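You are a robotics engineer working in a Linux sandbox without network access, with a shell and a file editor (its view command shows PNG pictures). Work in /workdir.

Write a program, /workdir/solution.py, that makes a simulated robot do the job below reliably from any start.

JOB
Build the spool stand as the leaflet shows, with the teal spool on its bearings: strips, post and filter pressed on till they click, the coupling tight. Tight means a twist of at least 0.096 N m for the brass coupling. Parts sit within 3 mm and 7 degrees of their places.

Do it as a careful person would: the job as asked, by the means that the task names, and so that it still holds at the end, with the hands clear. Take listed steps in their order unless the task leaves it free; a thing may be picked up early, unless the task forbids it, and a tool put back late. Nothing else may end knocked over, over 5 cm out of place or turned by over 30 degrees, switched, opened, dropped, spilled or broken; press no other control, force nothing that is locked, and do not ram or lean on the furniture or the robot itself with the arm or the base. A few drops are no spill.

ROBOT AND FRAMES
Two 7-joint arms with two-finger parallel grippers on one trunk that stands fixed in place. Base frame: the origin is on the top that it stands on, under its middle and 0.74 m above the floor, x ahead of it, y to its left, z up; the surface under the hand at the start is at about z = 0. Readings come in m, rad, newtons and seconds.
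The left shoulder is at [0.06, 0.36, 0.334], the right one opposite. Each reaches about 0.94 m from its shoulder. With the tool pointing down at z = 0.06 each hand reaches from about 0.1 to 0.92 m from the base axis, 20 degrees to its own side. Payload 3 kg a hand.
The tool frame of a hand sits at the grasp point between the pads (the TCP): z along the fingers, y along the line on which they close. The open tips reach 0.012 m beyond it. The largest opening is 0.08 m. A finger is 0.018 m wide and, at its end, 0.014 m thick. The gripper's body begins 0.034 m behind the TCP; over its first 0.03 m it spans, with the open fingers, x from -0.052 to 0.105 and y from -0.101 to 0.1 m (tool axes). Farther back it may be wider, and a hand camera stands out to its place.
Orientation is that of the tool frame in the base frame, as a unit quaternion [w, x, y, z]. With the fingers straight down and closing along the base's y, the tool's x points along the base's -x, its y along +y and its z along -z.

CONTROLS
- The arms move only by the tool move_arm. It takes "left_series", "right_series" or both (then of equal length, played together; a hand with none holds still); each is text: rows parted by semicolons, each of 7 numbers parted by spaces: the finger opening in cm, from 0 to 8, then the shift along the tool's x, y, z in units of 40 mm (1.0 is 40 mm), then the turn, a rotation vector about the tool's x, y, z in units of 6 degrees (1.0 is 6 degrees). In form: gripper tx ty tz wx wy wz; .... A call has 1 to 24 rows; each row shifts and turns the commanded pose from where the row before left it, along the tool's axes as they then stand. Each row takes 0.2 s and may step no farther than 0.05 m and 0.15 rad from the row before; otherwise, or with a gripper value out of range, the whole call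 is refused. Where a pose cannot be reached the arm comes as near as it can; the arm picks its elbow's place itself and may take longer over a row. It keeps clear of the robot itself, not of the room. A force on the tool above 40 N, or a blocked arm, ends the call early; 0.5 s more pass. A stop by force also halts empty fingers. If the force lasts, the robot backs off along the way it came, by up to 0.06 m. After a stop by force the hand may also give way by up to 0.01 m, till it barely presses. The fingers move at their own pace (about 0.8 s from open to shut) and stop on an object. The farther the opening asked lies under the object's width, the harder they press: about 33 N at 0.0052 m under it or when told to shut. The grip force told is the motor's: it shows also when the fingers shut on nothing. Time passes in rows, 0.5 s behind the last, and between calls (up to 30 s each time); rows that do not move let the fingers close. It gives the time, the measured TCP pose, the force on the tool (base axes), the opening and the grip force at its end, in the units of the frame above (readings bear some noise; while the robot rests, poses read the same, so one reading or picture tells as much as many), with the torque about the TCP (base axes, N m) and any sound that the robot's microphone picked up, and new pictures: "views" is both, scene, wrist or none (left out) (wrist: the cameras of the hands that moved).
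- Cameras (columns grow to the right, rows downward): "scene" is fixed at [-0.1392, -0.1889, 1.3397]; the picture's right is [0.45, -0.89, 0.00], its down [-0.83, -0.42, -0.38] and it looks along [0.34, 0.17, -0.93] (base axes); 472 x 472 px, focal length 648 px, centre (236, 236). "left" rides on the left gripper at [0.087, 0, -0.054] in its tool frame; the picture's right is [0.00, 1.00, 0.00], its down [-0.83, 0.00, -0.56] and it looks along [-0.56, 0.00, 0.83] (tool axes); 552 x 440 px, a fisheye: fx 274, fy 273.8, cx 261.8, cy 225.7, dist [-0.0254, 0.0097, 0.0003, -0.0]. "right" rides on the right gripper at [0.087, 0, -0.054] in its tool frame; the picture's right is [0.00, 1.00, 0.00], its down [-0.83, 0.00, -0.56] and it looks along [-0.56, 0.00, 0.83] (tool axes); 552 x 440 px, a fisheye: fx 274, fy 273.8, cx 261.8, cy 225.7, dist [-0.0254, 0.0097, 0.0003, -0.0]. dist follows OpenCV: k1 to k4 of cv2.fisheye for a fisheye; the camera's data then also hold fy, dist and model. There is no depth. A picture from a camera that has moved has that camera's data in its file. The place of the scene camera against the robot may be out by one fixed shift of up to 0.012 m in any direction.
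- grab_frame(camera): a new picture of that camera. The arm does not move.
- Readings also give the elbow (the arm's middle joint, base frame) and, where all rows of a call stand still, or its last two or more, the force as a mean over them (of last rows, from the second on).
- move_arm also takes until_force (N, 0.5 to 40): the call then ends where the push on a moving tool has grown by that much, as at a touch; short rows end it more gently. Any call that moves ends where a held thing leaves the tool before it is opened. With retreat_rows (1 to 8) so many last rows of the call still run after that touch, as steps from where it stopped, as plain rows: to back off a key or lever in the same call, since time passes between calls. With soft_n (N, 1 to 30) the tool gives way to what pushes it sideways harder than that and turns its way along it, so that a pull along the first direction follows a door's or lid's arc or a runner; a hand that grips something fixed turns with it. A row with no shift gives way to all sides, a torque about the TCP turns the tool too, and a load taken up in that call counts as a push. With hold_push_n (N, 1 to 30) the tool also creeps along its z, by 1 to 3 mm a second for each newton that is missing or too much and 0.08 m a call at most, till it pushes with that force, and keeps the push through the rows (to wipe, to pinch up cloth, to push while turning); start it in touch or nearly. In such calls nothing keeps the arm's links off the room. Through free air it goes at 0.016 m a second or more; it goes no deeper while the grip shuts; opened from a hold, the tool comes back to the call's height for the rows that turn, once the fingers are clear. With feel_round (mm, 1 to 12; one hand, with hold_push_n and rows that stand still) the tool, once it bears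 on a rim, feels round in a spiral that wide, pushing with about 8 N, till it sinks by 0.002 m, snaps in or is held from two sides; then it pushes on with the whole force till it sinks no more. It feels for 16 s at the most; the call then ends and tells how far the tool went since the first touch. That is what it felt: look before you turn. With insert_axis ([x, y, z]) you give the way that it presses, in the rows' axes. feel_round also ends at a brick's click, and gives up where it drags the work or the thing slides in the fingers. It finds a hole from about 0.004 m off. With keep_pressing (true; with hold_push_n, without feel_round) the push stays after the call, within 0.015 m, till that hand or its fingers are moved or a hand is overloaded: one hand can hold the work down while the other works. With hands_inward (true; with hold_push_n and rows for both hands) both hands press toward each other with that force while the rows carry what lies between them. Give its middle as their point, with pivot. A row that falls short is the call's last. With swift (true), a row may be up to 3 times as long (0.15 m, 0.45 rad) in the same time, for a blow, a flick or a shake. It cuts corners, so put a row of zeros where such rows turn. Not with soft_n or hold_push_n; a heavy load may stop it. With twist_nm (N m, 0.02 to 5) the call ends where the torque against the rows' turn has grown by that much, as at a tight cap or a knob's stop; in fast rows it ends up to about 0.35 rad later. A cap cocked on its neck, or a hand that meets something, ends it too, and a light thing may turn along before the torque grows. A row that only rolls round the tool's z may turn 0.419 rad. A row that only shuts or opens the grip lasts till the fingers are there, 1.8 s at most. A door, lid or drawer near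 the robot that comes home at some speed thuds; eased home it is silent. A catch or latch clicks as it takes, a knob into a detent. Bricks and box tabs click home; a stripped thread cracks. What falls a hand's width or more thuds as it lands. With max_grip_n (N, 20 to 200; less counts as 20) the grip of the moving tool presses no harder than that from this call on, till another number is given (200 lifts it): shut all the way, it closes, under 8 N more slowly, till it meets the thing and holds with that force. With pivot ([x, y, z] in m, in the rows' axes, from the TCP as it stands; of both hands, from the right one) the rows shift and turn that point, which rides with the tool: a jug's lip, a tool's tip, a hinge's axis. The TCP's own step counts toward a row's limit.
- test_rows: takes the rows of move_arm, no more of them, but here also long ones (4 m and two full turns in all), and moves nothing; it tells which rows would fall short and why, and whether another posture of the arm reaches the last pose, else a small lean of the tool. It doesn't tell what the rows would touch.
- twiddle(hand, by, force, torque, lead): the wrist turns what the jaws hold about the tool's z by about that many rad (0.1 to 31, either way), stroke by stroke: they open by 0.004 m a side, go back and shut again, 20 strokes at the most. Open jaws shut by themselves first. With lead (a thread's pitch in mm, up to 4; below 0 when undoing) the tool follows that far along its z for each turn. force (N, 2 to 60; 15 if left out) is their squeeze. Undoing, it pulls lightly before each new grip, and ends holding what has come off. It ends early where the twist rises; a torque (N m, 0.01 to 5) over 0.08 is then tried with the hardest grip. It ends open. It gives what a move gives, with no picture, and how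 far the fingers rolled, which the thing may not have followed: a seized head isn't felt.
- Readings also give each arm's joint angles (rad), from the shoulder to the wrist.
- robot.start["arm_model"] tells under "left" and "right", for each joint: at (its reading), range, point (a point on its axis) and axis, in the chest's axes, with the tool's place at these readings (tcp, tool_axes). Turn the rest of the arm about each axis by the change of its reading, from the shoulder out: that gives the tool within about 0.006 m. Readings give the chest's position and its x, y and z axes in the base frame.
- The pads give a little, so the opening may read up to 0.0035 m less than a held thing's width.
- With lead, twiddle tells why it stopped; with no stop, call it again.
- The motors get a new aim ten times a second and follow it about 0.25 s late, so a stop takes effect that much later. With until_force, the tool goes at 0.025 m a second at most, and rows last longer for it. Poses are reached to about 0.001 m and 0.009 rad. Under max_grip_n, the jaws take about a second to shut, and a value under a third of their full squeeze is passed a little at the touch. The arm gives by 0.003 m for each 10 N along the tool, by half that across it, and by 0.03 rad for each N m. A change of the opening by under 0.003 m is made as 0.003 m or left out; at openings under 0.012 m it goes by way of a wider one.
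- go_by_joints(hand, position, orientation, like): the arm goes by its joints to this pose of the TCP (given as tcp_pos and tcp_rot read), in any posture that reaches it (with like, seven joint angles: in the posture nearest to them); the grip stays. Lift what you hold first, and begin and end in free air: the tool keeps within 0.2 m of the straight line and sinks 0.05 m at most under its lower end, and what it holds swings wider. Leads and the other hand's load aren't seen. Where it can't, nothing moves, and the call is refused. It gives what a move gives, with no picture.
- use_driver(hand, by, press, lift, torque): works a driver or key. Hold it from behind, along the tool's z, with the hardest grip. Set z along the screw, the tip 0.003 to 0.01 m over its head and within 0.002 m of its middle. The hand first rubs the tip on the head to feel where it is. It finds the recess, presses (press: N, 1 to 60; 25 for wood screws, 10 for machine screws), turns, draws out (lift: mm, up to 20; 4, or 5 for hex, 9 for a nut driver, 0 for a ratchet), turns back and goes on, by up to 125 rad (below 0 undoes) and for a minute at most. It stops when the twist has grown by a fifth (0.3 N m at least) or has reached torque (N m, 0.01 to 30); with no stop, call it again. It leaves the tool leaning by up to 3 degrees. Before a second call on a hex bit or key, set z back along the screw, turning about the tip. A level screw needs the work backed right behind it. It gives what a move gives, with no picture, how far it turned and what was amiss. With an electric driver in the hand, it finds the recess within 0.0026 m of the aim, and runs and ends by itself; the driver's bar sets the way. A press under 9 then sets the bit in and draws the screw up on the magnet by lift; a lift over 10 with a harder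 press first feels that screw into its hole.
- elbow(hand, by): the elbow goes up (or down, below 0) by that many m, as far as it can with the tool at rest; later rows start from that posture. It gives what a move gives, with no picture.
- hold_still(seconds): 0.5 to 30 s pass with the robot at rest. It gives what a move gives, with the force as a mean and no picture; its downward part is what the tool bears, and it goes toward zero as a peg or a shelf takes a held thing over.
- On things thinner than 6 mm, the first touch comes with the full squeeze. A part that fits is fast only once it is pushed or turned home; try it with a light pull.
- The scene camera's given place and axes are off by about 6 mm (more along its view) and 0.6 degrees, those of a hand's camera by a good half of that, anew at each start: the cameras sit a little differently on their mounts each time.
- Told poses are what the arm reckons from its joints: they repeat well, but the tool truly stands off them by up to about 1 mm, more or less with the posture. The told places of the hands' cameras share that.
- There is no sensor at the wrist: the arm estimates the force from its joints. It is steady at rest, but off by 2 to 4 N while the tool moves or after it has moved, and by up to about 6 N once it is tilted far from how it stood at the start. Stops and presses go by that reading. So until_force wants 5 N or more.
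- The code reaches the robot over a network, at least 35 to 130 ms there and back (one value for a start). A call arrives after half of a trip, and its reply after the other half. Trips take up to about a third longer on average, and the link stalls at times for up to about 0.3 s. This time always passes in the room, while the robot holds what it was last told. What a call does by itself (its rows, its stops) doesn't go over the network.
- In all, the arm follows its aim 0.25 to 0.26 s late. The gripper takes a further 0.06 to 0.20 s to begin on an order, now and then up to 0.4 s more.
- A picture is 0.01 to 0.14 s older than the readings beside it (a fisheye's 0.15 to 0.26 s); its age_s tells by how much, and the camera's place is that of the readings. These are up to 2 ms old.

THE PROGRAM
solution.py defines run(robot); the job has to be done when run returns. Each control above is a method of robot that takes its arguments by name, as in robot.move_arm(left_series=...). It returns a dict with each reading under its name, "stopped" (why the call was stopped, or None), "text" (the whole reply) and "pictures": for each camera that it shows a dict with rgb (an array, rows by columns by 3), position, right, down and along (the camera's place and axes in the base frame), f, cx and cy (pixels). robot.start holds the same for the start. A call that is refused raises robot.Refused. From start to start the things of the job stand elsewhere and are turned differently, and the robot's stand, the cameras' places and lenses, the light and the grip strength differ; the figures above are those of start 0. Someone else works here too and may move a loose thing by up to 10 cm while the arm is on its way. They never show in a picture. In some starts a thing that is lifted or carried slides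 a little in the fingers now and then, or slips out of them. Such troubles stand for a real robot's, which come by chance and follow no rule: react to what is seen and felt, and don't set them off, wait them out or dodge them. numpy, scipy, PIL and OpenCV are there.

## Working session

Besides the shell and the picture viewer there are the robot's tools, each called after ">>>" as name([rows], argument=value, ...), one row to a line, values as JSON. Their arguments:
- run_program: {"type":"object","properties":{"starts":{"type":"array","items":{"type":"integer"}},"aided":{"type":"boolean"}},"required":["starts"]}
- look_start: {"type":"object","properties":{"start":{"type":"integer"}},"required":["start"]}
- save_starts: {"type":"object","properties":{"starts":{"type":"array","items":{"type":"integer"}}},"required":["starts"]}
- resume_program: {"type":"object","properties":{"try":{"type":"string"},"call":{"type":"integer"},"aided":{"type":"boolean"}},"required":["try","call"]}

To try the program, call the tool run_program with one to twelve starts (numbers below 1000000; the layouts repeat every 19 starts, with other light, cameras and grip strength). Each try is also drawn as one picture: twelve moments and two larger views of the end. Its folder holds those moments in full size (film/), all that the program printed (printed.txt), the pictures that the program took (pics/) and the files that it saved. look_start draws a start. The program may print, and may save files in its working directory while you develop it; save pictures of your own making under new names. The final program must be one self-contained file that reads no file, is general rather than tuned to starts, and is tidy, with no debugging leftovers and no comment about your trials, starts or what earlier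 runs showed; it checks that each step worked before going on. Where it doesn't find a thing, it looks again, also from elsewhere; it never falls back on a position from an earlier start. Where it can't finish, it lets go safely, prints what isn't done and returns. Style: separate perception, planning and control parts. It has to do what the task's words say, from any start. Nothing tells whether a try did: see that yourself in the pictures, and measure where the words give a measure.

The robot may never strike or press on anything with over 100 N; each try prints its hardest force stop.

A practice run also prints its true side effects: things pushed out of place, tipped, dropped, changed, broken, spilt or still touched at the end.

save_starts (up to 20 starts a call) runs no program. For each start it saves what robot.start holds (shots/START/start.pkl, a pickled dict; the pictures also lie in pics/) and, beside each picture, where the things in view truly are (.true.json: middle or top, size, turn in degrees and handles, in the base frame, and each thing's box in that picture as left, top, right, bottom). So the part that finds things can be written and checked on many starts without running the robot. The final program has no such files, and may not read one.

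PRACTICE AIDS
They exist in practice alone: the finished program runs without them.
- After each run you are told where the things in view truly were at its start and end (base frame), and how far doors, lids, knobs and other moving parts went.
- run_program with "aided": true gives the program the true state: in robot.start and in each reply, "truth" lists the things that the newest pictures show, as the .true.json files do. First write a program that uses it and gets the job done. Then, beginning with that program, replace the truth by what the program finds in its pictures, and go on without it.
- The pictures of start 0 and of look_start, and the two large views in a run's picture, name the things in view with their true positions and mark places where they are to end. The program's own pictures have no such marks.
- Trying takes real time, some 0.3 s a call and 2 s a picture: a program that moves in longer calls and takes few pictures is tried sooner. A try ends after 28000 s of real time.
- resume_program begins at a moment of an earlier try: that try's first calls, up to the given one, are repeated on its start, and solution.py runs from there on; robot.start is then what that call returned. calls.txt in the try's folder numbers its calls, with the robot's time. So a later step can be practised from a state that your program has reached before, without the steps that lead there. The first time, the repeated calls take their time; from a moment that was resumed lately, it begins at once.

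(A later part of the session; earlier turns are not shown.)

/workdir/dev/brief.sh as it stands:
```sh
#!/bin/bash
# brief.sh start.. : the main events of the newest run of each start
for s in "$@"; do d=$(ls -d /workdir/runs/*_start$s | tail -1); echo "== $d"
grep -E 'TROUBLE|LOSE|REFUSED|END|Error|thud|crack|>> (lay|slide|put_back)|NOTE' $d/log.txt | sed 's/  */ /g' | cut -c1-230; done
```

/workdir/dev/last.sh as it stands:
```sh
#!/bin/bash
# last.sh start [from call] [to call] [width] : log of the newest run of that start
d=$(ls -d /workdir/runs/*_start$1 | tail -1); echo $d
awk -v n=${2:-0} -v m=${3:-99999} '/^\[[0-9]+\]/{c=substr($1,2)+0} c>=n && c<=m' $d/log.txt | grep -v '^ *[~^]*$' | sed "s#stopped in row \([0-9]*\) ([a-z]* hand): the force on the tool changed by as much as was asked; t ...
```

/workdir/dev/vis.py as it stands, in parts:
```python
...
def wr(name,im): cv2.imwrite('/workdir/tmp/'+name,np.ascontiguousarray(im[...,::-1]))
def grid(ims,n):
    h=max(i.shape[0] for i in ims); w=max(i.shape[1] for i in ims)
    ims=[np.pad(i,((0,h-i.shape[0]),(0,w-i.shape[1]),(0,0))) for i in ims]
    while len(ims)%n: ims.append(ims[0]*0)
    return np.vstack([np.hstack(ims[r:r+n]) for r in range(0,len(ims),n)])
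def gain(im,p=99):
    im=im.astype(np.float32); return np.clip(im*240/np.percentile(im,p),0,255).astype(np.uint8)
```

```bash
cd /workdir; dev/brief.sh 0 1 3 4; dev/last.sh 0 50 117 220 | grep -v CHECKP | head -90
```

```text
== /workdir/runs/063_start0
[48] >> slide base left tilt12 c0.1 
[64] TROUBLE the left hand is shut and empty @ check_grip:1768<play:1785<set_grip:1811<grip:2087<slide:2140
[92] >> lay frame 
[102] >> slide base left tilt-12 c0.3 
[117] TROUBLE the left hand is shut and empty @ check_grip:1768<play:1785<set_grip:1811<grip:2087<slide:2140
 if name == 'back_off' and TROUBLES[0] >= MAX_TROUBLES: raise SystemError('early stop')
SystemError: early stop
[117] END 0 179s
== /workdir/runs/063_start1
[46] >> slide base left tilt-12 c0.1 
[61] TROUBLE the left hand is shut and empty @ check_grip:1768<play:1785<set_grip:1811<grip:2087<slide:2140
[74] >> slide base left tilt0 c0.1 
[90] TROUBLE the left hand shut to 57.5 mm on the base @ grip:2089<slide:2140
 if name == 'back_off' and TROUBLES[0] >= MAX_TROUBLES: raise SystemError('early stop')
SystemError: early stop
[90] END 0 89s
== /workdir/runs/063_start3
[468] TROUBLE the bearing is not where it should be @ sight:1991<sight:2322<fit_bearing:2428<do_step:2589
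[627] TROUBLE the strip does not sit right @ verify:2410<press_near_end:2527<fit_strip:2481<do_step:2589
 if name == 'back_off' and TROUBLES[0] >= MAX_TROUBLES: raise SystemError('early stop')
SystemError: early stop
[627] END 6 440s
== /workdir/runs/063_start4
[45] >> slide base left tilt0 c0.0 
[281] TROUBLE the bearing is not where it should be @ sight:1991<sight:2322<fit_bearing:2428<do_step:2589
[1044] TROUBLE the filter does not go into its place @ set_on:2372<fit_by_pressing:2532<do_step:2589
 if name == 'back_off' and TROUBLES[0] >= MAX_TROUBLES: raise SystemError('early stop')
SystemError: early stop
[1044] END 10 941s
/workdir/runs/063_start0
[50] t=97.5 move r [223.2 123.5 190.3] F [-0.2 -1.6 0.3] w80.0 g0 
[51] t=100.0 go_b r [476.2 -125.8 198.7] F [1.4 -0.2 1.1] w80.0 g0 
[52] t=101.6 go_b r [496.5 -446.1 220.] F [0.4 -0.5 0.3] w80.0 g0 
[53] t=103.4 go_b r [510.3 -421.7 193.1] F [0.6 0. 1.5] w80.0 g0 
[54] t=105.2 go_b l [432.7 140.9 366.3] F [0.1 -0.7 -0.8] w80.0 g0 
[55] t=106.9 go_b l [219.8 19.9 189.8] F [1.1 0.4 1.3] w80.0 g0 
[56] t=108.3 move l [219.2 19.8 80.4] F [1. 0.8 0.2] w80.0 g0 
[57] t=109.2 move l [219.3 19.9 80.2] F [1.1 0.8 0.1] w80.0 g0 
[59] fit ba 1.00 n218 [0.1 -0.3 -0.3 -0. -0. 0.1]
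[59] err base[0.2 -0.1 -1.]
[60] t=111.5 move l [220. 19.7 39.] F [0.3 0.3 0.4] w80.0 g0 
[62] fit ba 0.98 n183 [0.4 0.1 0.1 -0. -0. -0.1]
[62] err base[0.7 0. -0.9]
[63] t=114.7 move l [221. 19.4 14.6] F [-0.1 0.4 0.1] w80.0 g0 {'until_force': 10} 
[64] t=116.7 move l [221. 19.1 15.] F [0.1 0.8 -0.5] w0.0 g26 {'max_grip_n': 200} 
[64] TROUBLE the left hand is shut and empty @ check_grip:1768<play:1785<set_grip:1811<grip:2087<slide:2140
[64] >> back_off
[65] t=118.0 move l [220.9 19.1 15.] F [0. 0.8 -0.4] w8.0 g0 {'max_grip_n': 200} 
[66] t=119.4 move l [220.3 20. 31.3] F [0.3 0.2 0.] w8.0 g0 
[67] t=120.4 move l [220.1 20. 79.8] F [-0.5 0. -0.8] w8.0 g0 
[67] >> review
[67] >> look_at 
[68] t=122.3 go_b l [211.8 136.2 189.6] F [2. 0.3 -0.1] w8.0 g0 
[69] t=123.6 move l [211.2 135.7 123.4] F [0.8 -0.2 1.2] w8.0 g0 
[72] t=126.1 move l [246.9 75.1 143.4] F [-0.2 1.1 1.6] w8.0 g0 
[74] revise base [-1.19 -20.41 0.09] r[0.02 0. -0.35]
[74] >> place_base
[74] >> pick_up frame right tilt-28 c0.1
[75] t=158.6 move r [510.3 -421.7 193.1] F [0.4 -0.6 -0.8] w48.0 g0 {'max_grip_n': 200} 
[76] t=159.8 move l [246.5 75.7 190.4] F [1. -0.4 1.7] w8.0 g0 
[77] t=161.8 go_b l [412.8 312.5 364.3] F [-0.2 0. -1.8] w8.0 g0 
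[78] t=164.0 go_b r [515. -178.7 247.4] F [-1.4 0.2 3.3] w48.0 g0 
[79] t=165.6 go_b r [392.3 2.7 190.5] F [1.6 -0.2 1.3] w48.0 g0 
[80] t=167.1 move r [392.3 2.9 89.4] F [0.7 0.3 1.6] w48.0 g0 
[81] t=167.9 move r [392.4 2.8 88.9] F [0.1 1.7 1.6] w48.0 g0 
[83] fit fr 0.97 n147 [-0.9 0.6 -0.5 0. -0. -0.6]
[83] err frame[-0.9 -1. -0.9]
[84] t=170.3 move r [391.9 2.9 48.5] F [-0.2 -0.4 1.4] w48.0 g0 
[86] fit fr 0.91 n161 [-0. -0.1 0.2 0. 0. 0.2]
[86] err frame[-0.9 -1.1 -0.7]
[87] t=173.4 move r [392.1 3.2 23.9] F [0.3 0.4 0.3] w48.0 g0 {'until_force': 10} 
[88] t=174.7 move r [392.1 3.2 24.] F [0.3 0.3 0.4] w27.4 g32 {'max_grip_n': 200} 
[89] t=176.1 move r [392.1 3. 40.5] F [-0.5 -0.6 0.8] w27.4 g33 
[90] t=177.3 move r [392.2 3.2 88.9] F [-0.1 1.7 -0.3] w27.4 g33 
[92] fit fr 0.95 n129 [0.4 -0.3 -0.5 -0. 0.2 0.1]
[92] err frame[-0.7 -0.6 -0.5]
[92] >> lay frame 
[93] t=180.0 move r [391.9 3.5 189.4] F [-0.9 0.6 0.6] w27.4 g33 
[94] t=182.4 go_b r [292.3 -86.6 190.2] F [-0.1 0.3 0.7] w27.4 g34 
[95] t=183.9 move r [292.5 -86.7 89.7] F [1.4 1. 1.8] w27.4 g33 
[96] t=184.9 move r [292.6 -87.1 44.5] F [1.4 0.7 1.4] w27.4 g33 
[97] t=187.1 move r [292.6 -86.8 23.9] F [1.3 -1.8 2.1] w27.4 g33 {'until_force': 6} STOP6
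[98] t=188.6 move r [292.6 -86.8 23.9] F [1.5 -1.8 2.] w47.4 g0 {'max_grip_n': 200} 
[99] t=190.0 move r [292.3 -87.3 40.1] F [-1.8 0.3 0.4] w47.4 g0 
[100] t=191.0 move r [292.2 -86.8 89.9] F [-0.5 -0.2 0.9] w47.4 g0 
[102] fit fr 0.97 n147 [0.3 0.6 -0.6 0. -0. -0.3]
[102] err frame[-0.3 -1. -0.6]
[102] >> slide base left tilt-12 c0.3 
[103] t=194.0 move l [412.9 311.8 364.3] F [-1.1 0.3 -2.] w79.0 g0 {'max_grip_n': 200} 
[104] t=195.3 move r [292.3 -86.6 189.5] F [0.6 1.4 -0.4] w47.4 g0 
[105] t=197.0 go_b r [427.1 -261.3 375.4] F [0.1 0.4 1.] w47.4 g0 
[106] t=198.7 go_b r [347.3 -476.4 551.] F [-0.2 -1.8 0.5] w47.4 g0 
[107] t=201.4 go_b l [366. 142.1 241.] F [0.5 -0.1 0.3] w79.0 g0 
[108] t=204.1 go_b l [220. 39.9 134.5] F [0.2 -0.5 0.5] w79.0 g0 
[109] t=205.1 move l [220.3 39.6 79.9] F [0.1 0.4 1.1] w79.0 g0 
[110] t=205.9 move l [220.3 39.9 80.1] F [0.1 0.5 1.2] w79.0 g0 
[112] fit ba 0.97 n292 [0.3 0.3 0.1 0.1 0. 0.]
[112] err base[0.3 0.8 -0.7]
[113] t=208.3 move l [220.1 40.5 39.8] F [0.3 1.1 1.7] w79.0 g0 
[115] fit ba 0.95 n290 [-0.1 0.2 0.3 0.1 0. -0.1]
[115] err base[0.2 1. -0.3]
[116] t=211.5 move l [220.3 41.1 14.7] F [-0.5 0.9 0.7] w79.0 g0 {'until_force': 10} 
[117] t=213.4 move l [220.3 41. 14.6] F [-0.3 0.6 0.5] w0.0 g26 {'max_grip_n': 200} 
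[117] TROUBLE the left hand is shut and empty @ check_grip:1768<play:1785<set_grip:1811<grip:2087<slide:2140
[117] >> back_off
[117] Traceback (most recent call last):
 File "solution.py", line 2779, in run
 try: _run(robot)
 File "solution.py", line 2635, in run
 persist(crew, do_next_step)
 File "solution.py", line 2616, in persist
 recovery(crew)
 File "solution.py", line 2606, in recover
 back_off(crew)
 File "solution.py", line 2742, in g
 if name == 'back_off' and TROUBLES[0] >= MAX_TROUBLES: raise SystemError('early stop')
SystemError: early stop
[117] END 0 179s
```

```bash
cd /workdir; cat dev/src/16_kit.py; dev/last.sh 1 53 90 200 | grep -E "w[0-9.]+ g[1-9]|revise|err|until"; dev/last.sh 4 53 70 200
```

```text
# The kit, in millimetres. The base's origin is under its middle, with y towards its nose. A frame's origin is on
# its back between the pins, with y towards its top edge; a strip's is on its face with the holes. The other parts
# have z along their axis, from the end that goes on first.
BASE_TOP, SLOT_X, SLOT_Y, SOCKET_Y = 14.0, 16.5, -26.0, 76.0
PIN_X, PIN_TOP, PIN_HEIGHT, PLATE, RIB_TOP = 45.2, 23.8, 38.3, 8.0, 18.0
POST_TOP = 67.8

BASE_OUTLINE = np.array([(42, -96), (50, -88), (50, 44), (24, 96), (-24, 96), (-50, 44), (-50, -88), (-42, -96)], float)
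BASE_HOLES = [oblong(x - 4.4, x + 4.4, SLOT_Y - 30.4, SLOT_Y + 30.4) for x in (SLOT_X, -SLOT_X)]
BASE_HOLES.append(oblong(-13.4, 13.4, SOCKET_Y - 10.4, SOCKET_Y + 10.4))
BASE = Shape([(prism(BASE_OUTLINE, 0, BASE_TOP), None)], Boxes.spans((-50, 50, -96, 62, 0, 14), (-38, 38, 62, 96, 0, 14)),
             [(outline, BASE_TOP, 1, "white") for outline in [BASE_OUTLINE] + [hole[::-1] for hole in BASE_HOLES]], 3.0)

FRAME = Shape([(prism(oblong(-59, 59, -23.5, 13.5, 11.5), 0, PLATE), "blue"), (prism(oblong(-30, 30, -35, -20), 0, PLATE), "blue"),
               (prism(oblong(-14.4, 14.4, -13.5, -5.9), 4, RIB_TOP), "blue")]
              + [(layers(ring(3.8, x), 4, ring(3.8, x), 22.2, ring(3.1, x), PIN_TOP), "blue") for x in (PIN_X, -PIN_X)]
              + [(prism(ring(5.3, x), 4, 9.5), "blue") for x in (PIN_X, -PIN_X)],
              Boxes.spans((-59, 59, -23.5, 13.5, 0, 8), (-30, 30, -35, -23, 0, 8), (-14, 14, -13.5, -5.5, 8, 18),
                          (41.5, 49.5, -4, 4, 8, 24), (-49.5, -41.5, -4, 4, 8, 24)))

STRIP = Shape([(prism(np.vstack([ring(14, 45), ring(14, -45)]), 0, 9), "yellow")], Boxes.spans((-59, 59, -14, 14, 0, 9)))

SEAL = [(outline, z, np.sign(z), "red") for outline in (ring(8.7), ring(5.9, corners=20)[::-1]) for z in (3.5, -3.5)]
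BEARING = Shape([(prism(ring(11), -3.5, 3.5), None)], Boxes.spans((-11, 11, -11, 11, -3.5, 3.5)), SEAL)

POST = Shape([(prism(oblong(-13, 13, -10, 10), 0, POST_TOP), "blue"), (layers(ring(4), 60, ring(4), 75.5, ring(3), 77), "blue")],
             Boxes.spans((-13, 13, -10, 10, 0, POST_TOP), (-4, 4, -4, 4, POST_TOP, 77)), spacing=2.0)

COUPLING = Shape([(prism(ring(9 / np.cos(np.pi / 6), corners=6), 0, 12), "brass"), (prism(ring(7.5), 6, 16), "brass"),
                  (prism(ring(4), 10, 23), "black")], Boxes.spans((-10.4, 10.4, -9, 9, 0, 16), (-4, 4, -4, 4, 16, 23)), spacing=1.2)

FILTER = Shape([(layers(ring(11), 0, ring(11), 22, ring(5), 28), "pink")], Boxes.spans((-11, 11, -11, 11, 0, 28)), spacing=1.8)


SPOOL = Shape([(prism(ring(80, corners=72), z, z + 3), "black") for z in (-28, 25)] + [(prism(ring(62, corners=48), -25, 25), "teal")],
              Boxes([turn(z=k * np.pi / 6) for k in range(6)], [(0.08, 0.0215, 0.028)] * 6), spacing=6.0)

LEAFLET_SLOPE = np.arctan2(265, 186)
LEAFLET = Shape([(prism(oblong(-210, 210, 0, 324), -1, 0), None)], Boxes.spans((-210, 210, 0, 324, -200, 2)),
                [(oblong(-210, 210, 0, 324), 0, 1, "white")], 8.0)


class Kind:
    """A sort of part: how many the kit has, its shape and colour, and the ways in which it can lie (the usual one first)."""

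    def __init__(self, name, count, shape, colour, *attitudes):
        self.name, self.count, self.shape, self.colour = name, count, shape, colour
        self.rests = [self.resting(attitude) for attitude in attitudes]

    def resting(self, attitude):
        """The pose in which it lies so on the table, with its middle over the origin."""
        corners = apply(attitude, self.shape.corners)
        low, high = corners.min(0), corners.max(0)
        return shift(*-(low + high)[:2] / 2, -low[2]) @ attitude


UPRIGHT, UPSIDE_DOWN, ON_SIDE = np.eye(4), turn(x=np.pi), turn(y=np.pi / 2) @ turn(z=np.pi / 2)
KINDS = {kind.name: kind for kind in (
    Kind("base", 1, BASE, "white", turn(z=np.pi / 2)),
    Kind("frame", 2, FRAME, "blue", UPRIGHT),
    Kind("bearing", 4, BEARING, "red", UPRIGHT),
    Kind("strip", 2, STRIP, "yellow", UPRIGHT),
    Kind("post", 1, POST, "blue", ON_SIDE),
    Kind("coupling", 1, COUPLING, "brass", ON_SIDE),
    Kind("filter", 1, FILTER, "pink", ON_SIDE),
    Kind("spool", 1, SPOOL, "teal", turn(x=np.pi / 2)))}
KINDS["bearing"].rests.insert(0, shift(z=0.0145))
KINDS["spool"].rests = [shift(z=0.004) @ KINDS["spool"].rests[0]]


[56] err base[-0.1 0.1 0.2]
[59] err base[-0.3 -0. 0.1]
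[60] t=92.8 move l [439.9 -84.7 16.1] F [-0.5 0.2 2.8] w80.0 g0 {'until_force': 10} 
[61] t=94.8 move l [439.6 -84.6 16.1] F [-1.3 1. 2.6] w0.0 g28 {'max_grip_n': 200} 
[74] revise base [12.18 -37.15 -0.11] r[0.03 -0.07 3.8]
[85] err base[0.1 0.3 -0.1]
[88] err base[-0.2 0.4 0.1]
[89] t=141.4 move l [398.8 -79.8 13.8] F [0.6 0.7 2.2] w78.7 g0 {'until_force': 10} 
[90] t=143.0 move l [399.1 -79.8 14.3] F [0.1 0.6 2.2] w57.5 g41 {'max_grip_n': 200} 
/workdir/runs/063_start4
[53] t=93.5 move l [467.3 36.3 78.8] F [1.1 0.9 -0.8] w80.0 g0 
[55] fit ba 1.00 n171 [-0.1 0.9 0.1 0. -0. -0.1]
[55] err base[0.3 0.5 -0.2]
[56] t=95.7 move l [466.6 36.2 38.5] F [-0.3 0.4 -0.2] w80.0 g0 
[58] fit ba 1.00 n152 [-0.1 0.1 0. 0. -0. 0.]
[58] err base[0.2 0.5 -0.2]
[59] t=98.7 move l [467. 36.6 14.5] F [0.5 1.1 1.6] w80.0 g0 {'until_force': 10} 
[60] t=100.6 move l [467. 36.7 14.5] F [0.4 1.1 1.9] w63.8 g38 {'max_grip_n': 200} 
[61] t=103.8 move l [404.6 59.6 14.4] F [1.5 1. 0.1] w63.7 g37 
[62] t=105.0 move l [404.2 59.7 14.3] F [2.2 -0.7 -1.] w78.7 g0 {'max_grip_n': 200} 
[63] t=106.4 move l [404.2 60.1 29.6] F [-0.8 0.8 -0.1] w78.7 g0 
[64] t=107.3 move l [404.5 59.8 79.4] F [0.4 -1.1 -0.4] w78.7 g0 
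[66] fit ba 1.00 n167 [-1.1 -1.3 -0.1 0. 0. 0.1]
[66] err base[-0.1 -0.4 -0.1]
[66] >> do_step ('frame', 1)
[66] CHECKPOINT 0066
[66] >> pick_up frame right tilt-20 c0.1
[67] t=110.2 move r [511.2 -420.8 193.4] F [-0.6 1.2 0.6] w36.5 g0 {'max_grip_n': 200} 
[68] t=111.9 move l [404.1 59.7 190.4] F [-0.5 -0.8 0.9] w78.7 g0 
[69] t=114.5 go_b l [547.1 388. 435.2] F [0.5 0. -1.2] w78.7 g0 
[70] t=117.4 go_b r [462.7 -68.4 215.6] F [-0.6 0.4 0.4] w36.5 g0 miss0.25 
```

```bash
cd /workdir; ls runs/063_start0/fits | head -20; cat dev/fits.py
```

```text
0059_left.pkl
0059_left.png
0062_left.pkl
0062_left.png
0083_right.pkl
0083_right.png
0086_right.pkl
0086_right.png
0092_right.pkl
0092_right.png
0102_right.pkl
0102_right.png
0112_left.pkl
0112_left.png
0115_left.pkl
0115_left.png
# fits.py call call ... : montage of the newest run's fit overlays -> tmp/a.png
import sys,glob,cv2,os
sys.path.insert(0,'/workdir/dev')
from vis import *
d=os.environ.get('RUN') and glob.glob('/workdir/runs/'+os.environ['RUN']+'*')[0] or sorted(glob.glob('/workdir/runs/*'))[-1]
S=int(os.environ.get('S',460))
ims=[]
for a in sys.argv[1:]:
    lo,hi=(a.split('-')*2)[:2]
    for f in sorted(glob.glob(d+'/fits/*.png')):
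        if int(lo)<=int(os.path.basename(f)[:4])<=int(hi):
            im=cv2.imread(f)[...,::-1]; k=S/max(im.shape[:2]); im=cv2.resize(im,None,fx=k,fy=k,interpolation=cv2.INTER_AREA)
            im=gain(im,99.5) if im.max()<200 else im
            im=np.ascontiguousarray(im); cv2.putText(im,os.path.basename(f)[:6],(3,14),0,0.5,(255,255,255),1); ims.append(im)
wr('a.png',grid(ims,min(len(ims),int(os.environ.get('N',3)))))
```

```bash
cd /workdir; cat dev/src/10_hand.py dev/src/50_plans.py
```

```text
# ======================================================================================
# Shapes of the hand and of the kit
# ======================================================================================

TIP = 0.012             # how far the fingers reach beyond the TCP
LENS = from_axes((-0.8262, 0, -0.5634), (-0.5634, 0, 0.8262), (0.087, 0, -0.054))   # camera in the tool frame
DOWN = turn(y=np.pi)    # fingers down, camera towards the robot

GRIPPER = Boxes.spans((-20, 20, -102, 102, -60, -34), (-23, 23, -102, 102, -100, -60), (-31, 31, -55, 55, -104, -55))
CAMERA = Boxes.spans((-22, 22, -10, 24, -26, 1)).moved(LENS) + Boxes.spans((25, 85, -12, 12, -125, -85))
PALM = GRIPPER + CAMERA + Boxes.spans((-52.5, 0, -18, 18, -100, -46))


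def finger_boxes(opening):
    half = opening / 2 / MM
    return Boxes.spans(*[span for s in (1, -1) for span in (
        (-9, 9, s * half, s * (half + 14.5), -9, 12), (-10.5, 10.5, s * half, s * (half + 26), -34, -9))])


WRIST = Boxes.spans((-48, 48, -48, 48, -260, -100))


def finger_shadows(opening):
    """What the fingers hide, with a little to spare."""
    return finger_boxes(opening).grown(0.5 * MM)


# ======================================================================================
# Planning: picking up, handing over and fitting
# ======================================================================================

PICK_HEIGHT = 0.065
HANDOVER_RUN = 0.055
PINCH_RUN = 0.045
PINCH_OPENING = 0.041


class Pick:
    """A way to come down on a part: the grasp is meant for the part turned by the symmetry."""

    def __init__(self, side, grasp, symmetry, line):
        self.side, self.grasp, self.symmetry, self.line, self.cost = side, grasp, symmetry, line, line.cost


class Fitting:
    """A way to bring a part to its seat, turned by the spin; where the other hand helps, with its line and its (frame, pinch)."""

    def __init__(self, cost, side, hold, spin, line, helping=None, pinch=None):
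        self.cost, self.side, self.hold, self.spin, self.line = cost, side, hold, spin, line
        self.helping, self.pinch = helping, pinch


def cheapest(plans):
    return min((plan for plan in plans if plan), key=lambda plan: plan.cost, default=None)


def plan_pick(cell, kinematics, side, part, grasp, pose=None):
    """The easiest way to come down on the part, where it is or at that pose, with this grasp; or None."""
    clearance = Clearance(kinematics[side], grasp.opening, cell.obstacles([part]))
    plans = []
    for symmetry in HANDLING[part.name].symmetries:
        tool = (part.pose() if pose is None else pose) @ symmetry @ grasp.pose
        line = (tool @ turn(y=-grasp.tilt * DEG))[2, 2] < -0.95 and plan_line(clearance, [shift(z=PICK_HEIGHT) @ tool, tool])
        plans.append(line and Pick(side, grasp, symmetry, line))
    return cheapest(plans)


def helping_lines(cell, kinematics, side, places):
    """The lines on which this hand can come to pinch frames at these ends, each with its frame and its grasp."""
    lines = {}
    for frame, end in places:
        for pinch in pinches(end):
            tool = frame.pose() @ pinch.pose
            clearance = Clearance(kinematics[side], pinch.opening, cell.obstacles(cell.rails()))
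            for line in plan_lines(clearance, [tool @ shift(z=-PINCH_RUN), tool], tries=4, variety=0.4):
                lines[line] = frame, pinch
    return lines


def fitting_ways(seat, hold, in_part):
    """The tool poses with which a part can be fitted, for each symmetry that leaves the hand above it."""
    if seat.name == "strip":
        held = [seat.at(offset) @ pitched(hold) @ in_part for offset in seat.way]
        yield pitched(hold), held + [seat.carrier.pose() @ over_strip(hold, height, 16) for height in (27, -3)]
        return
    for symmetry in HANDLING[seat.name].symmetries:
        tools = [seat.at(offset) @ symmetry @ in_part for offset in seat.way]
        if (seat.at() @ symmetry @ hold.pose)[2, 2] < -0.75:
            yield symmetry, tools + [tools[-1] @ turn(z=STROKE)] * (seat.name == "coupling")


def plan_fittings(cell, kinematics, seat, side, holds, part=None):
    """For each of the holds, the easiest way for this hand to fit a part. If the part is given, it is already in the hand."""
    fittings, helpers = [], {}
    for hold in holds:
        ways = fitting_ways(seat, hold, inverse(part.place.pose) if part else hold.pose)
        if seat.name == "strip":
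            clearance = Clearance(kinematics[side], PINCH_OPENING, cell.obstacles(cell.rails()))
            places = ((seat.carrier, -strip_end(hold)),)
        else:
            clearance = Clearance(kinematics[side], hold.opening, cell.obstacles([cell.fitted.get(seat.step)]))
            places = tuple((cell.fitted["frame", s], -s) for s in (1, -1) if seat.name == "coupling")
        if not places:
            lines = [(symmetry, plan_line(clearance, tools), 2 * (1 + tools[0][2, 2])) for symmetry, tools in ways]
            fittings.append(cheapest(line and Fitting(line.cost + slant, side, hold, symmetry, line) for symmetry, line, slant in lines))
            continue
        lines = {line: symmetry for symmetry, tools in ways for line in plan_lines(clearance, tools, tries=4, variety=0.4)}
        if lines and places not in helpers:
            helpers[places] = helping_lines(cell, kinematics, OTHER[side], places)
        both = lines and plan_together(list(lines), list(helpers[places]))
        if both:
            cost, line, helping = both
            fittings.append(Fitting(cost, side, hold, lines[line], line, helping, helpers[places][helping]))
    return sorted((fitting for fitting in fittings if fitting), key=lambda fitting: fitting.cost)


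def all_fittings(cell, kinematics, seat):
    return [fitting for side in SIDES for fitting in plan_fittings(cell, kinematics, seat, side, HANDLING[seat.name].holds)]


def tightness(room):
    return 40 * max(0.025 - room, 0)


def plan_transfers(cell, kinematics, part, fittings, pose=None):
    """The ways to pick the part up for one of the fittings, as (cost, pick, fitting), the best first."""
    picks, plans = {}, []
    for fitting in fittings:
        ways = [(fitting.side, fitting.hold, 0.025)]
        ways += [(OTHER[fitting.side], grasp, room_between(grasp, fitting.hold)) for grasp in HANDLING[part.name].picks]
        for side, grasp, room in ways:
            if room and (side, grasp) not in picks:
                picks[side, grasp] = plan_pick(cell, kinematics, side, part, grasp, pose)
            if room and picks[side, grasp]:
                plans.append((picks[side, grasp].cost + fitting.cost + tightness(room), picks[side, grasp], fitting))
    return sorted(plans, key=lambda plan: plan[0])


def plan_handover(clearances, giver, in_part, hold, rng, wanted=12):
    """A pose in the air at which one hand can take the part from the other; in_part is the giver's tool in the part's frame.

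    Gives (the part's pose, the giver's posture, the taker's posture before it closes in), or None.
    """
    taker, near = OTHER[giver], np.array([0.36, 0, 0.24])
    found = []
    for attempt in range(4000):
        place = near + rng.normal(size=3) * (0.05, 0.07, 0.03) * (1 + attempt / 1500)
        part = pose_of(Rotation.random(rng=rng).as_matrix(), place)
        tools = {giver: part @ in_part, taker: part @ hold.pose}
        if max(tool[2, 2] for tool in tools.values()) > -0.25 or tools["left"][1, 2] > tools["right"][1, 2]:
            continue
        if not all(len(clearances[side].kinematics.postures(tool, 0.3)) for side, tool in tools.items()):
            continue
        away = {side: tool @ shift(z=-HANDOVER_RUN) for side, tool in tools.items()}
        giving = plan_line(clearances[giver], [away[giver], tools[giver]], tries=2)
        taking = giving and plan_line(clearances[taker].beside(clearances[giver], giving.last, True), [away[taker], tools[taker]], tries=2)
        if taking:
            found.append((giving.cost + taking.cost + 3 * np.linalg.norm(place - near), part, giving.last, taking.first))
        if len(found) >= wanted:
            break
    return min(found, key=lambda plan: plan[0])[1:] if found else None


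def viewpoints(target, distances, slants):
    """Tool poses whose camera has the target well in sight, from these distances and angles off the vertical."""
    for yaw, distance, slant, low in itertools.product(np.arange(18) * 20 * DEG, distances, slants, (-15, 0, 15)):
        tilt = 34 + low - slant
        tool = turn(z=yaw) @ DOWN @ turn(y=tilt * DEG)
        if -28 <= tilt <= 40:
            yield shift(*target - apply(tool @ LENS @ turn(x=-low * DEG), (0, 0, distance))) @ tool


def plan_looks(clearance, tools, penalty, near):
    """Postures for those of the tool poses that can be reached, the easiest and least penalised first."""
    tools = np.array(list(tools))
    options = []
    for tool in tools[clearance.of_hand(tools) > 10 * MM]:
        postures = clearance.kinematics.postures(tool, 0.15)[:40:4]
        if len(postures):
            costs = penalty(tool) + clearance.kinematics.strain(postures) + 0.3 * np.linalg.norm(postures - near, axis=1)
            options.append((costs.min(), postures[np.argsort(costs)]))
    for _, postures in sorted(options, key=lambda option: option[0]):
        yield from postures[(clearance.of(postures) > (0.01, 0.025)).all(1)][:1]


# ======================================================================================
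# Planning: moving things on the table
# ======================================================================================

WORKPLACE = np.array([0.32, 0.08])      # where both arms work best
AT_EASE = 2.5                           # the cost up to which a fitting is easy
AWKWARD = 6.0                           # the cost from which a part is better laid elsewhere first


def free_places(cell, part, attitude, keep_off=Boxes(), middle=WORKPLACE):
    """Poses in which the part would lie in this attitude on a free piece of table, those near the middle first."""
    things, rest = cell.obstacles([part], Boxes()) + keep_off, part.kind.resting(attitude)
    spots = np.array(list(itertools.product(np.arange(0.2, 0.52, 0.03), np.arange(-0.18, cell.left_edge - 0.1, 0.03))))
    for spot in spots[np.argsort(np.linalg.norm(spots - middle, axis=1))]:
        for spin in spins(8):
            pose = shift(*spot) @ spin @ rest
            if part.shape.boxes.moved(pose).gaps(things).min() > 0.025:
                yield pose


def plan_put_down(cell, kinematics, side, part, grasp, pose):
    tool = pose @ grasp.pose
    return plan_line(Clearance(kinematics[side], grasp.opening, cell.obstacles([part])), [shift(z=PICK_HEIGHT) @ tool, tool])


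def swept(shape, start, goal):
    return sum((shape.boxes.moved(pose) for pose in between(start, goal, 0.015, 0.12)), Boxes())


def plan_slide(kinematics, things, part, goal, riders=()):
    """The easiest pick whose line goes on to slide the part, with those that ride on it, over the table to the goal; or None."""
    handling, plans = HANDLING[part.name], []
    for side, grasp, symmetry in itertools.product(SIDES, handling.slides, handling.symmetries):
        start, end = part.pose() @ symmetry @ grasp.pose, goal @ symmetry @ grasp.pose
        clearance = Clearance(kinematics[side], grasp.opening, things)
        free = all(clearance.among(rider.boxes()).of_hand(start[None]) > 0 for rider in riders)
        line = free and plan_line(clearance, [shift(z=PICK_HEIGHT) @ start, start, end])
        plans.append(line and Pick(side, grasp, symmetry, line))
    return cheapest(plans)


def plan_shifting(cell, kinematics, part, cost_at, keep_off=Boxes(), wanted=5):
    """A way to bring the part elsewhere, to a pose whose cost_at is low: (cost, pick, pose), or None."""
    handling, start = HANDLING[part.name], part.pose()
    picks = [plan_pick(cell, kinematics, side, part, grasp) for side in SIDES for grasp in handling.picks + handling.spares]
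    picks = sorted((pick for pick in picks if pick), key=lambda pick: pick.cost)[:8]
    things, plans = cell.obstacles([part], Boxes()), []

    def lift_to(pose):
        for pick in picks:
            line = plan_put_down(cell, kinematics, pick.side, part, pick.grasp, pose @ pick.symmetry)
            if line:
                return pick.cost + line.cost, pick
        return None

    def slide_to(pose):
        pick = plan_slide(kinematics, things + TABLE, part, pose)
        return pick and (pick.cost + 10 * apart(start, pose)[0], pick)

    for pose in itertools.islice(free_places(cell, part, pose_of(start[:3, :3]), keep_off, WORKPLACE if picks else start[:2, 3]), 400):
        if picks or handling.slides and apart(start, pose)[1] < 1.6 and swept(part.shape, start, pose).gaps(things).min() > 3 * MM:
            cost = cost_at(pose)
            way = np.isfinite(cost) and (lift_to if picks else slide_to)(pose)
            plans += [(cost + way[0], way[1], pose)] if way else []
        if len(plans) >= wanted:
            break
    return min(plans, key=lambda plan: plan[0], default=None)


def plan_clearing(cell, kinematics, seat):
    """If loose parts keep the hands from the seat, a way to shift one of them: (part, pick, pose), or None."""
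    loose = cell.movables()
    fitting = cheapest(all_fittings(cell.with_parts([part for part in cell.parts if part not in loose]), kinematics, seat))
    for part in loose if fitting else ():
        def cost_at(pose):
            boxes, lines = part.shape.boxes.moved(pose).grown(5 * MM), filter(None, (fitting.line, fitting.helping))
            return np.inf if any(line.clearance.among(boxes).of(line.postures).min() < 0 for line in lines) else 0

        shifting = cost_at(part.pose()) and plan_shifting(cell, kinematics, part, cost_at)
        if shifting:
            return part, *shifting[1:]
    return None


def plan_drag(cell, kinematics, wanted=8):
    """If the base is badly placed for the work, where to drag it: (pick, pose, the parts in the way), or None."""
    def unease(pose):
        return sum(max(cost - AT_EASE, 0) + 0.2 * cost for cost in rehearse(cell, kinematics, pose))

    @functools.cache
    def in_the_way(index):
        """The loose parts that the base meets on its way to that goal; None if it meets anything else."""
        if BASE.boxes.moved(goals[index]).gaps(fixed).min() < 0.015:
            return None
        way = swept(BASE, start, goals[index])
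        return [part for part in loose if way.gaps(part.boxes()).min() < 5 * MM] if way.gaps(fixed).min() > 3 * MM else None

    base, start, loose, riders = cell.base, cell.base.pose(), cell.movables(), list(cell.fitted.values())
    fixed = cell.obstacles([base, *loose, *riders], Boxes())
    grid = itertools.product(np.arange(0.26, 0.47, 0.02), np.arange(-0.04, max(start[1, 3] + 0.05, 0.2), 0.02), np.arange(-90, 91, 15))
    goals = [shift(x, y) @ turn(z=yaw * DEG + yaw_of(start)) for x, y, yaw in grid]
    efforts = np.array([np.dot(apart(start, goal), (3, 0.3)) for goal in goals])
    order = np.argsort(efforts + [8 * np.linalg.norm(goal[:2, 3] - WORKPLACE) for goal in goals])
    best, plan, tried = unease(start), None, []
    for allowed in (0, 1, 2, 3):
        for index in order:
            if best < AT_EASE + 1.5 * allowed or len(tried) >= wanted * (allowed + 1):
                break
            goal, parts = goals[index], in_the_way(index)
            if parts is None or len(parts) != allowed or any(np.dot(apart(goal, other), (1, 0.07)) < 0.03 for other in tried):
                continue
            pick = plan_slide(kinematics, cell.obstacles([base, *parts, *riders]), base, goal, riders)
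            if pick:
                tried.append(goal)
                cost = unease(goal) + efforts[index] + 0.2 * pick.cost + 1.5 * allowed
                if cost < best:
                    best, plan = cost, (pick, goal, parts)
    return plan


def rehearse(cell, kinematics, base_pose):
    """For the steps that are still to do, what the easiest fitting would cost with the base at that pose."""
    model = cell.with_parts([Part(KINDS["base"], base_pose)] + cell.lying("spool"))
    for step in STEPS:
        seat = seat_of(model, step)
        if step not in cell.done:
            yield min((fitting.cost for fitting in all_fittings(model, kinematics, seat)), default=50)
        model.parts.append(Part(KINDS[seat.name], UPRIGHT))
        model.seat(model.parts[-1], seat)
```

```bash
cd /workdir; dev/last.sh 3 452 500 190 | grep -v CHECKP; dev/last.sh 4 270 282 190 | grep -v CHECKP
```

```text
/workdir/runs/063_start3
[452] t=523.6 move l [308.2 -52.5 42.3] F [0.3 0.4 3.7] w21.0 g43 
[454] fit ba 0.87 n132 [0.1 1.7 -0. 0. -0.1 -0.8] fr 1.00 n22 [0. -0. 0.2 -0.1 -0.2 0.] fr 0.86 n46 [0.1 0.1 0. -0.1 0.5 0.] be 0.00 n0 be 0.00 n0 be 0.90 n42 be 0.65 n48 [0. 0. 0. 0. 0. 0.]
[454] fit be 0.67 n48 [-0. 0. 0. -0. 0.5 -0.]
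[454] fit be 0.67 n48 [0. 0. 0.1 -0. 0.4 -0.]
[454] fit ba 0.87 n132 [0.1 1.7 -0. 0. -0.1 -0.8] fr 1.00 n22 [0. -0. 0.2 -0.1 -0.2 0.] fr 0.86 n46 [0.1 0.1 0. -0.1 0.5 0.] be 0.00 n0 be 0.00 n0 be 0.90 n42 be 0.65 n48 [0. 0. 0. 0. 0. 0.]
[454] err base[-1.2 0.2 -0.2] frame[-1.5 -1.3 0.7] frame[-2.1 -0.8 -0.5] bearing[-1.6 -3.7 1.3] bearing[-1.3 -3.7 1.6] bearing[-1. -0.8 0.4] bearing[-0.9 -0.9 0.1]
[455] t=526.1 move l [306.2 -61.3 42.7] F [1.6 -1. 3.] w21.0 g43 
[457] fit ba 0.87 n128 [-0.2 -0.1 -0.1 0. -0. -0.1] fr 0.95 n21 [0. -0. 0.1 -0.1 -0. 0.] fr 0.84 n47 [0. 0.1 -0.1 0.1 -2. -0.] be 0.00 n0 be 0.00 n0 be 0.87 n45 be 0.56 n48 [-0. -0.1 -0. -0.
[457] fit be 0.54 n48 [-0. -0.1 -0. -0. 1.5 -0.1]
[457] fit be 0.54 n48 [0.3 -0. -0.3 -0. 1.5 -0.]
[457] fit ba 0.87 n128 [-0.2 -0.1 -0.1 0. -0. -0.1] fr 0.95 n21 [0. -0. 0.1 -0.1 -0. 0.] fr 0.84 n47 [0. 0.1 -0.1 0.1 -2. -0.] be 0.00 n0 be 0.00 n0 be 0.87 n45 be 0.56 n48 [-0. -0.1 -0. -0.
[457] err base[-1.4 0.1 -0.3] frame[-1.6 -1.4 0.5] frame[-1.3 -0.8 -0.1] bearing[-1.8 -3.6 1.1] bearing[-1.5 -3.8 1.4] bearing[-1.2 -0.5 0.6] bearing[-1.5 -1.8 0.5]
[458] t=528.5 move l [306.4 -62.2 41.4] F [0.4 -0.1 0.] w21.0 g43 
[459] t=529.2 move l [306.7 -61. 41.2] F [1.5 1.4 0.6] w21.0 g43 
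[460] t=530.0 move l [306.9 -59.9 41.2] F [1.5 1.1 1.1] w21.0 g43 
[461] t=530.7 move l [307. -58.8 42.2] F [1.4 1.7 1.7] w21.0 g43 
[462] t=531.5 move l [306.7 -56.9 42.1] F [1.7 0.8 2.4] w21.0 g43 
[463] t=533.4 move l [307. -50.2 42.2] F [1.2 -0.3 1.8] w21.0 g43 
[465] fit ba 0.81 n132 [-0.6 1.4 0. 0. -0. -0.6] fr 1.00 n21 [0. 0. 0.1 -0. -0.2 0.] fr 0.82 n46 [0. 0.1 -0.1 0.1 -1.2 -0.] be 0.00 n0 be 0.00 n0 be 0.86 n43 be 0.75 n48 [-0. -0. -0. -0. -0.
[465] err base[-2. -0.5 -0.3] frame[-2. -1.3 0.6] frame[-1.2 -0.4 -0.9] bearing[-2.1 -4.1 1.2] bearing[-1.8 -4.3 1.5] bearing[-1.2 -0.1 -0.2] bearing[-0.9 -1.7 0.3]
[466] t=536.7 move l [306.4 -38.3 42.7] F [3.3 1. 0.7] w21.0 g44 
[468] fit ba 0.91 n133 [-0.7 0.5 -0. 0. -0. -0.8] fr 1.00 n24 [0. -0. 0.1 -0. -0.1 -0.] fr 0.86 n46 [0.1 0.1 -0. -0. 0.7 0.] be 0.00 n0 be 0.00 n0 be 0.95 n41 be 0.38 n48 [0.1 0. 0.1 0. -0. 
[468] fit be 0.40 n48 [0.3 0. 0. 0. -0.2 0.]
[468] fit be 0.38 n48 [0.4 -0. 0. 0. 0.2 0.]
[468] fit ba 0.91 n133 [-0.7 0.5 -0. 0. -0. -0.8] fr 1.00 n24 [0. -0. 0.1 -0. -0.1 -0.] fr 0.86 n46 [0.1 0.1 -0. -0. 0.7 0.] be 0.00 n0 be 0.00 n0 be 0.95 n41 be 0.38 n48 [0.1 0. 0.1 0. -0. 
[468] TROUBLE the bearing is not where it should be @ sight:1991<sight:2322<fit_bearing:2428<do_step:2589
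[468] >> back_off
[469] t=539.5 move l [306.5 -49.9 42.1] F [0.6 2.2 2.8] w21.0 g43 
[470] t=540.6 move l [306.7 -60.6 92.5] F [-0.6 2.7 1.8] w21.0 g43 
[470] >> review
[470] >> look_at 
[471] t=542.0 move l [306.5 -60.5 190.] F [1.9 1.1 2.4] w21.0 g43 
[472] t=544.0 go_b l [435.5 159.2 291.2] F [1.7 0. 0.5] w21.0 g43 
[473] t=546.0 go_b l [408.1 359.6 366.] F [3.1 0. 2.2] w21.0 g43 
[474] t=547.8 go_b r [416.8 -300.2 317.5] F [1.6 0.3 -1.2] w31.8 g0 
[475] t=549.5 go_b r [265.9 -124.9 255.7] F [0.1 0.4 2.2] w31.8 g0 
[478] t=551.8 move r [195.7 -125.5 276.5] F [2.1 -0.6 -2.] w31.8 g0 
[480] revise base [1.44 -1.72 -0.02] r[-0. 0. -0.26]
[480] >> look_at 
[481] t=555.4 go_b r [270.8 -96. 244.5] F [0.2 -0.6 -0.1] w31.8 g0 
[482] t=557.3 go_b r [336.2 -59. 189.6] F [1.3 1.9 0.8] w31.8 g0 
[483] t=558.4 move r [336.3 -59.6 113.] F [-1.3 1.2 0.1] w31.8 g0 
[486] t=560.7 move r [301.1 0.4 133.1] F [-0.1 -0.5 -0.4] w31.8 g0 
[488] revise base [3.34 2.02 -0.02] r[0.01 -0.02 4.74]
[488] >> do_step ('bearing', -1, -1)
[488] >> bring ('bearing', -1, -1) left tilt-20 c1.1
[489] t=564.0 move r [301.6 0.1 188.9] F [1.3 1.3 -1.1] w31.8 g0 
[490] t=566.3 go_b r [425.9 -149.8 213.2] F [-0.4 2.3 1.2] w31.8 g0 
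[491] t=567.6 go_b r [468.8 -332.7 234.7] F [-0.2 1.4 2.1] w31.8 g0 
[492] t=569.2 go_b l [406.6 150.4 372.8] F [0.7 2.6 1.2] w21.0 g43 
[493] t=570.6 go_b l [385.5 43.6 288.8] F [-1.2 2.1 1.8] w21.0 g43 
[494] t=572.0 go_b l [305. -54.4 189.3] F [-1.1 -0.9 -0.2] w21.0 g43 
[495] t=573.3 move l [305.1 -53.3 91.] F [-1.6 0.4 -0.1] w21.0 g43 
[496] t=576.5 go_b r [494. -185.8 218.6] F [1.5 1.7 0.4] w31.8 g0 miss0.12 
[497] t=578.9 go_b r [463.4 -25.2 189.8] F [0.1 0.4 0.2] w31.8 g0 
[498] t=580.1 move r [463.8 -25. 127.4] F [0.2 1.3 0.5] w31.8 g0 
/workdir/runs/063_start4
[270] t=363.0 move r [390.7 -27. 44.2] F [0.8 0.4 -0.1] w21.0 g38 
[271] t=363.9 move r [390.3 -26.2 44.1] F [-0.1 -0.1 -0.5] w21.0 g38 
[272] t=364.7 move r [388.6 -25.7 43.9] F [0.1 -0.7 -1.3] w21.0 g38 
[273] t=365.5 move r [388.6 -24.7 43.8] F [-0.2 -1.2 -0.5] w21.0 g38 
[274] t=367.5 move r [383.5 -19.8 43.8] F [0.6 -0.3 -1.] w21.0 g38 
[277] fit ba 0.93 n260 [0.1 0.1 0.1 0. 0. 0.] fr 0.91 n163 [-0.1 0. -0. -0. -0.5 0.1] fr 0.93 n99 [-0. -0. 0.2 -0.1 -0.6 -0.] be 0.79 n48 [-0.1 0. -0. 0. -0.2 0.] l[0.3 0.1 0.1]
[277] err base[0.7 0.8 0.2] frame[0.2 0.4 0.7] frame[-0.1 0.1 0.9] bearing[0. 0.4 0.6]
[278] t=370.8 move r [377.4 -12. 44.] F [0.6 -1.4 -0.2] w21.0 g38 
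[281] fit ba 0.94 n258 [0.3 0.3 -0.3 -0. 0. 0.3] fr 0.92 n159 [-0.1 0.1 0.1 -0.1 -2.7 -0.1] fr 0.87 n100 [0. -0. 0.2 -0.1 -0.6 -0.] be 0.31 n48 [-0.1 0. -0.1 0. 0.1 0.] l[0.4 0.1 -0.1]
[281] fit be 0.33 n54 [-1.2 0. 1.6 -0. -13.7 0.]
[281] fit be 0.29 n58 [-1.2 0. 1.7 0. -14. 0.]
[281] fit ba 0.94 n258 [0.3 0.3 -0.3 -0. 0. 0.3] fr 0.92 n159 [-0.1 0.1 0.1 -0.1 -2.7 -0.1] fr 0.87 n100 [0. -0. 0.2 -0.1 -0.6 -0.] be 0.31 n48 [-0.1 0. -0.1 0. 0.1 0.] l[0.4 0.1 -0.1]
[281] TROUBLE the bearing is not where it should be @ sight:1991<sight:2322<fit_bearing:2428<do_step:2589
[281] >> back_off
[282] t=374.0 move r [384.4 -19.9 44.1] F [0. 0.1 -0.3] w21.0 g38 
```

```bash
cd /workdir; python3 - <<'E'
import cv2,numpy as np,sys,pickle
sys.path.insert(0,'dev')
from vis import *
ims=[]
for r,n in (('063_start3','0465_left'),('063_start3','0468_left'),('063_start4','0277_right'),('063_start4','0281_right')):
    import glob
    f=glob.glob(f'runs/{r}/fits/{n[:4]}*.pkl')+glob.glob(f'runs/{r}/fits/{int(n[:4])-1:04d}*.pkl')
    print(f)
    d=pickle.load(open(f[0],'rb'))
    s=[s for s in d['S'] if s['side']==n[5:]][0]
    im=s['pic']['rgb'][150:300,180:350]
    ims.append(cv2.resize(gain(im,99.5),None,fx=3,fy=3,interpolation=cv2.INTER_CUBIC))
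wr('a.png',grid(ims,2))
E
```

```text
['runs/063_start3/fits/0465_left.pkl']
['runs/063_start3/fits/0468_left.pkl']
['runs/063_start4/fits/0277_right.pkl']
['runs/063_start4/fits/0281_right.pkl']
```

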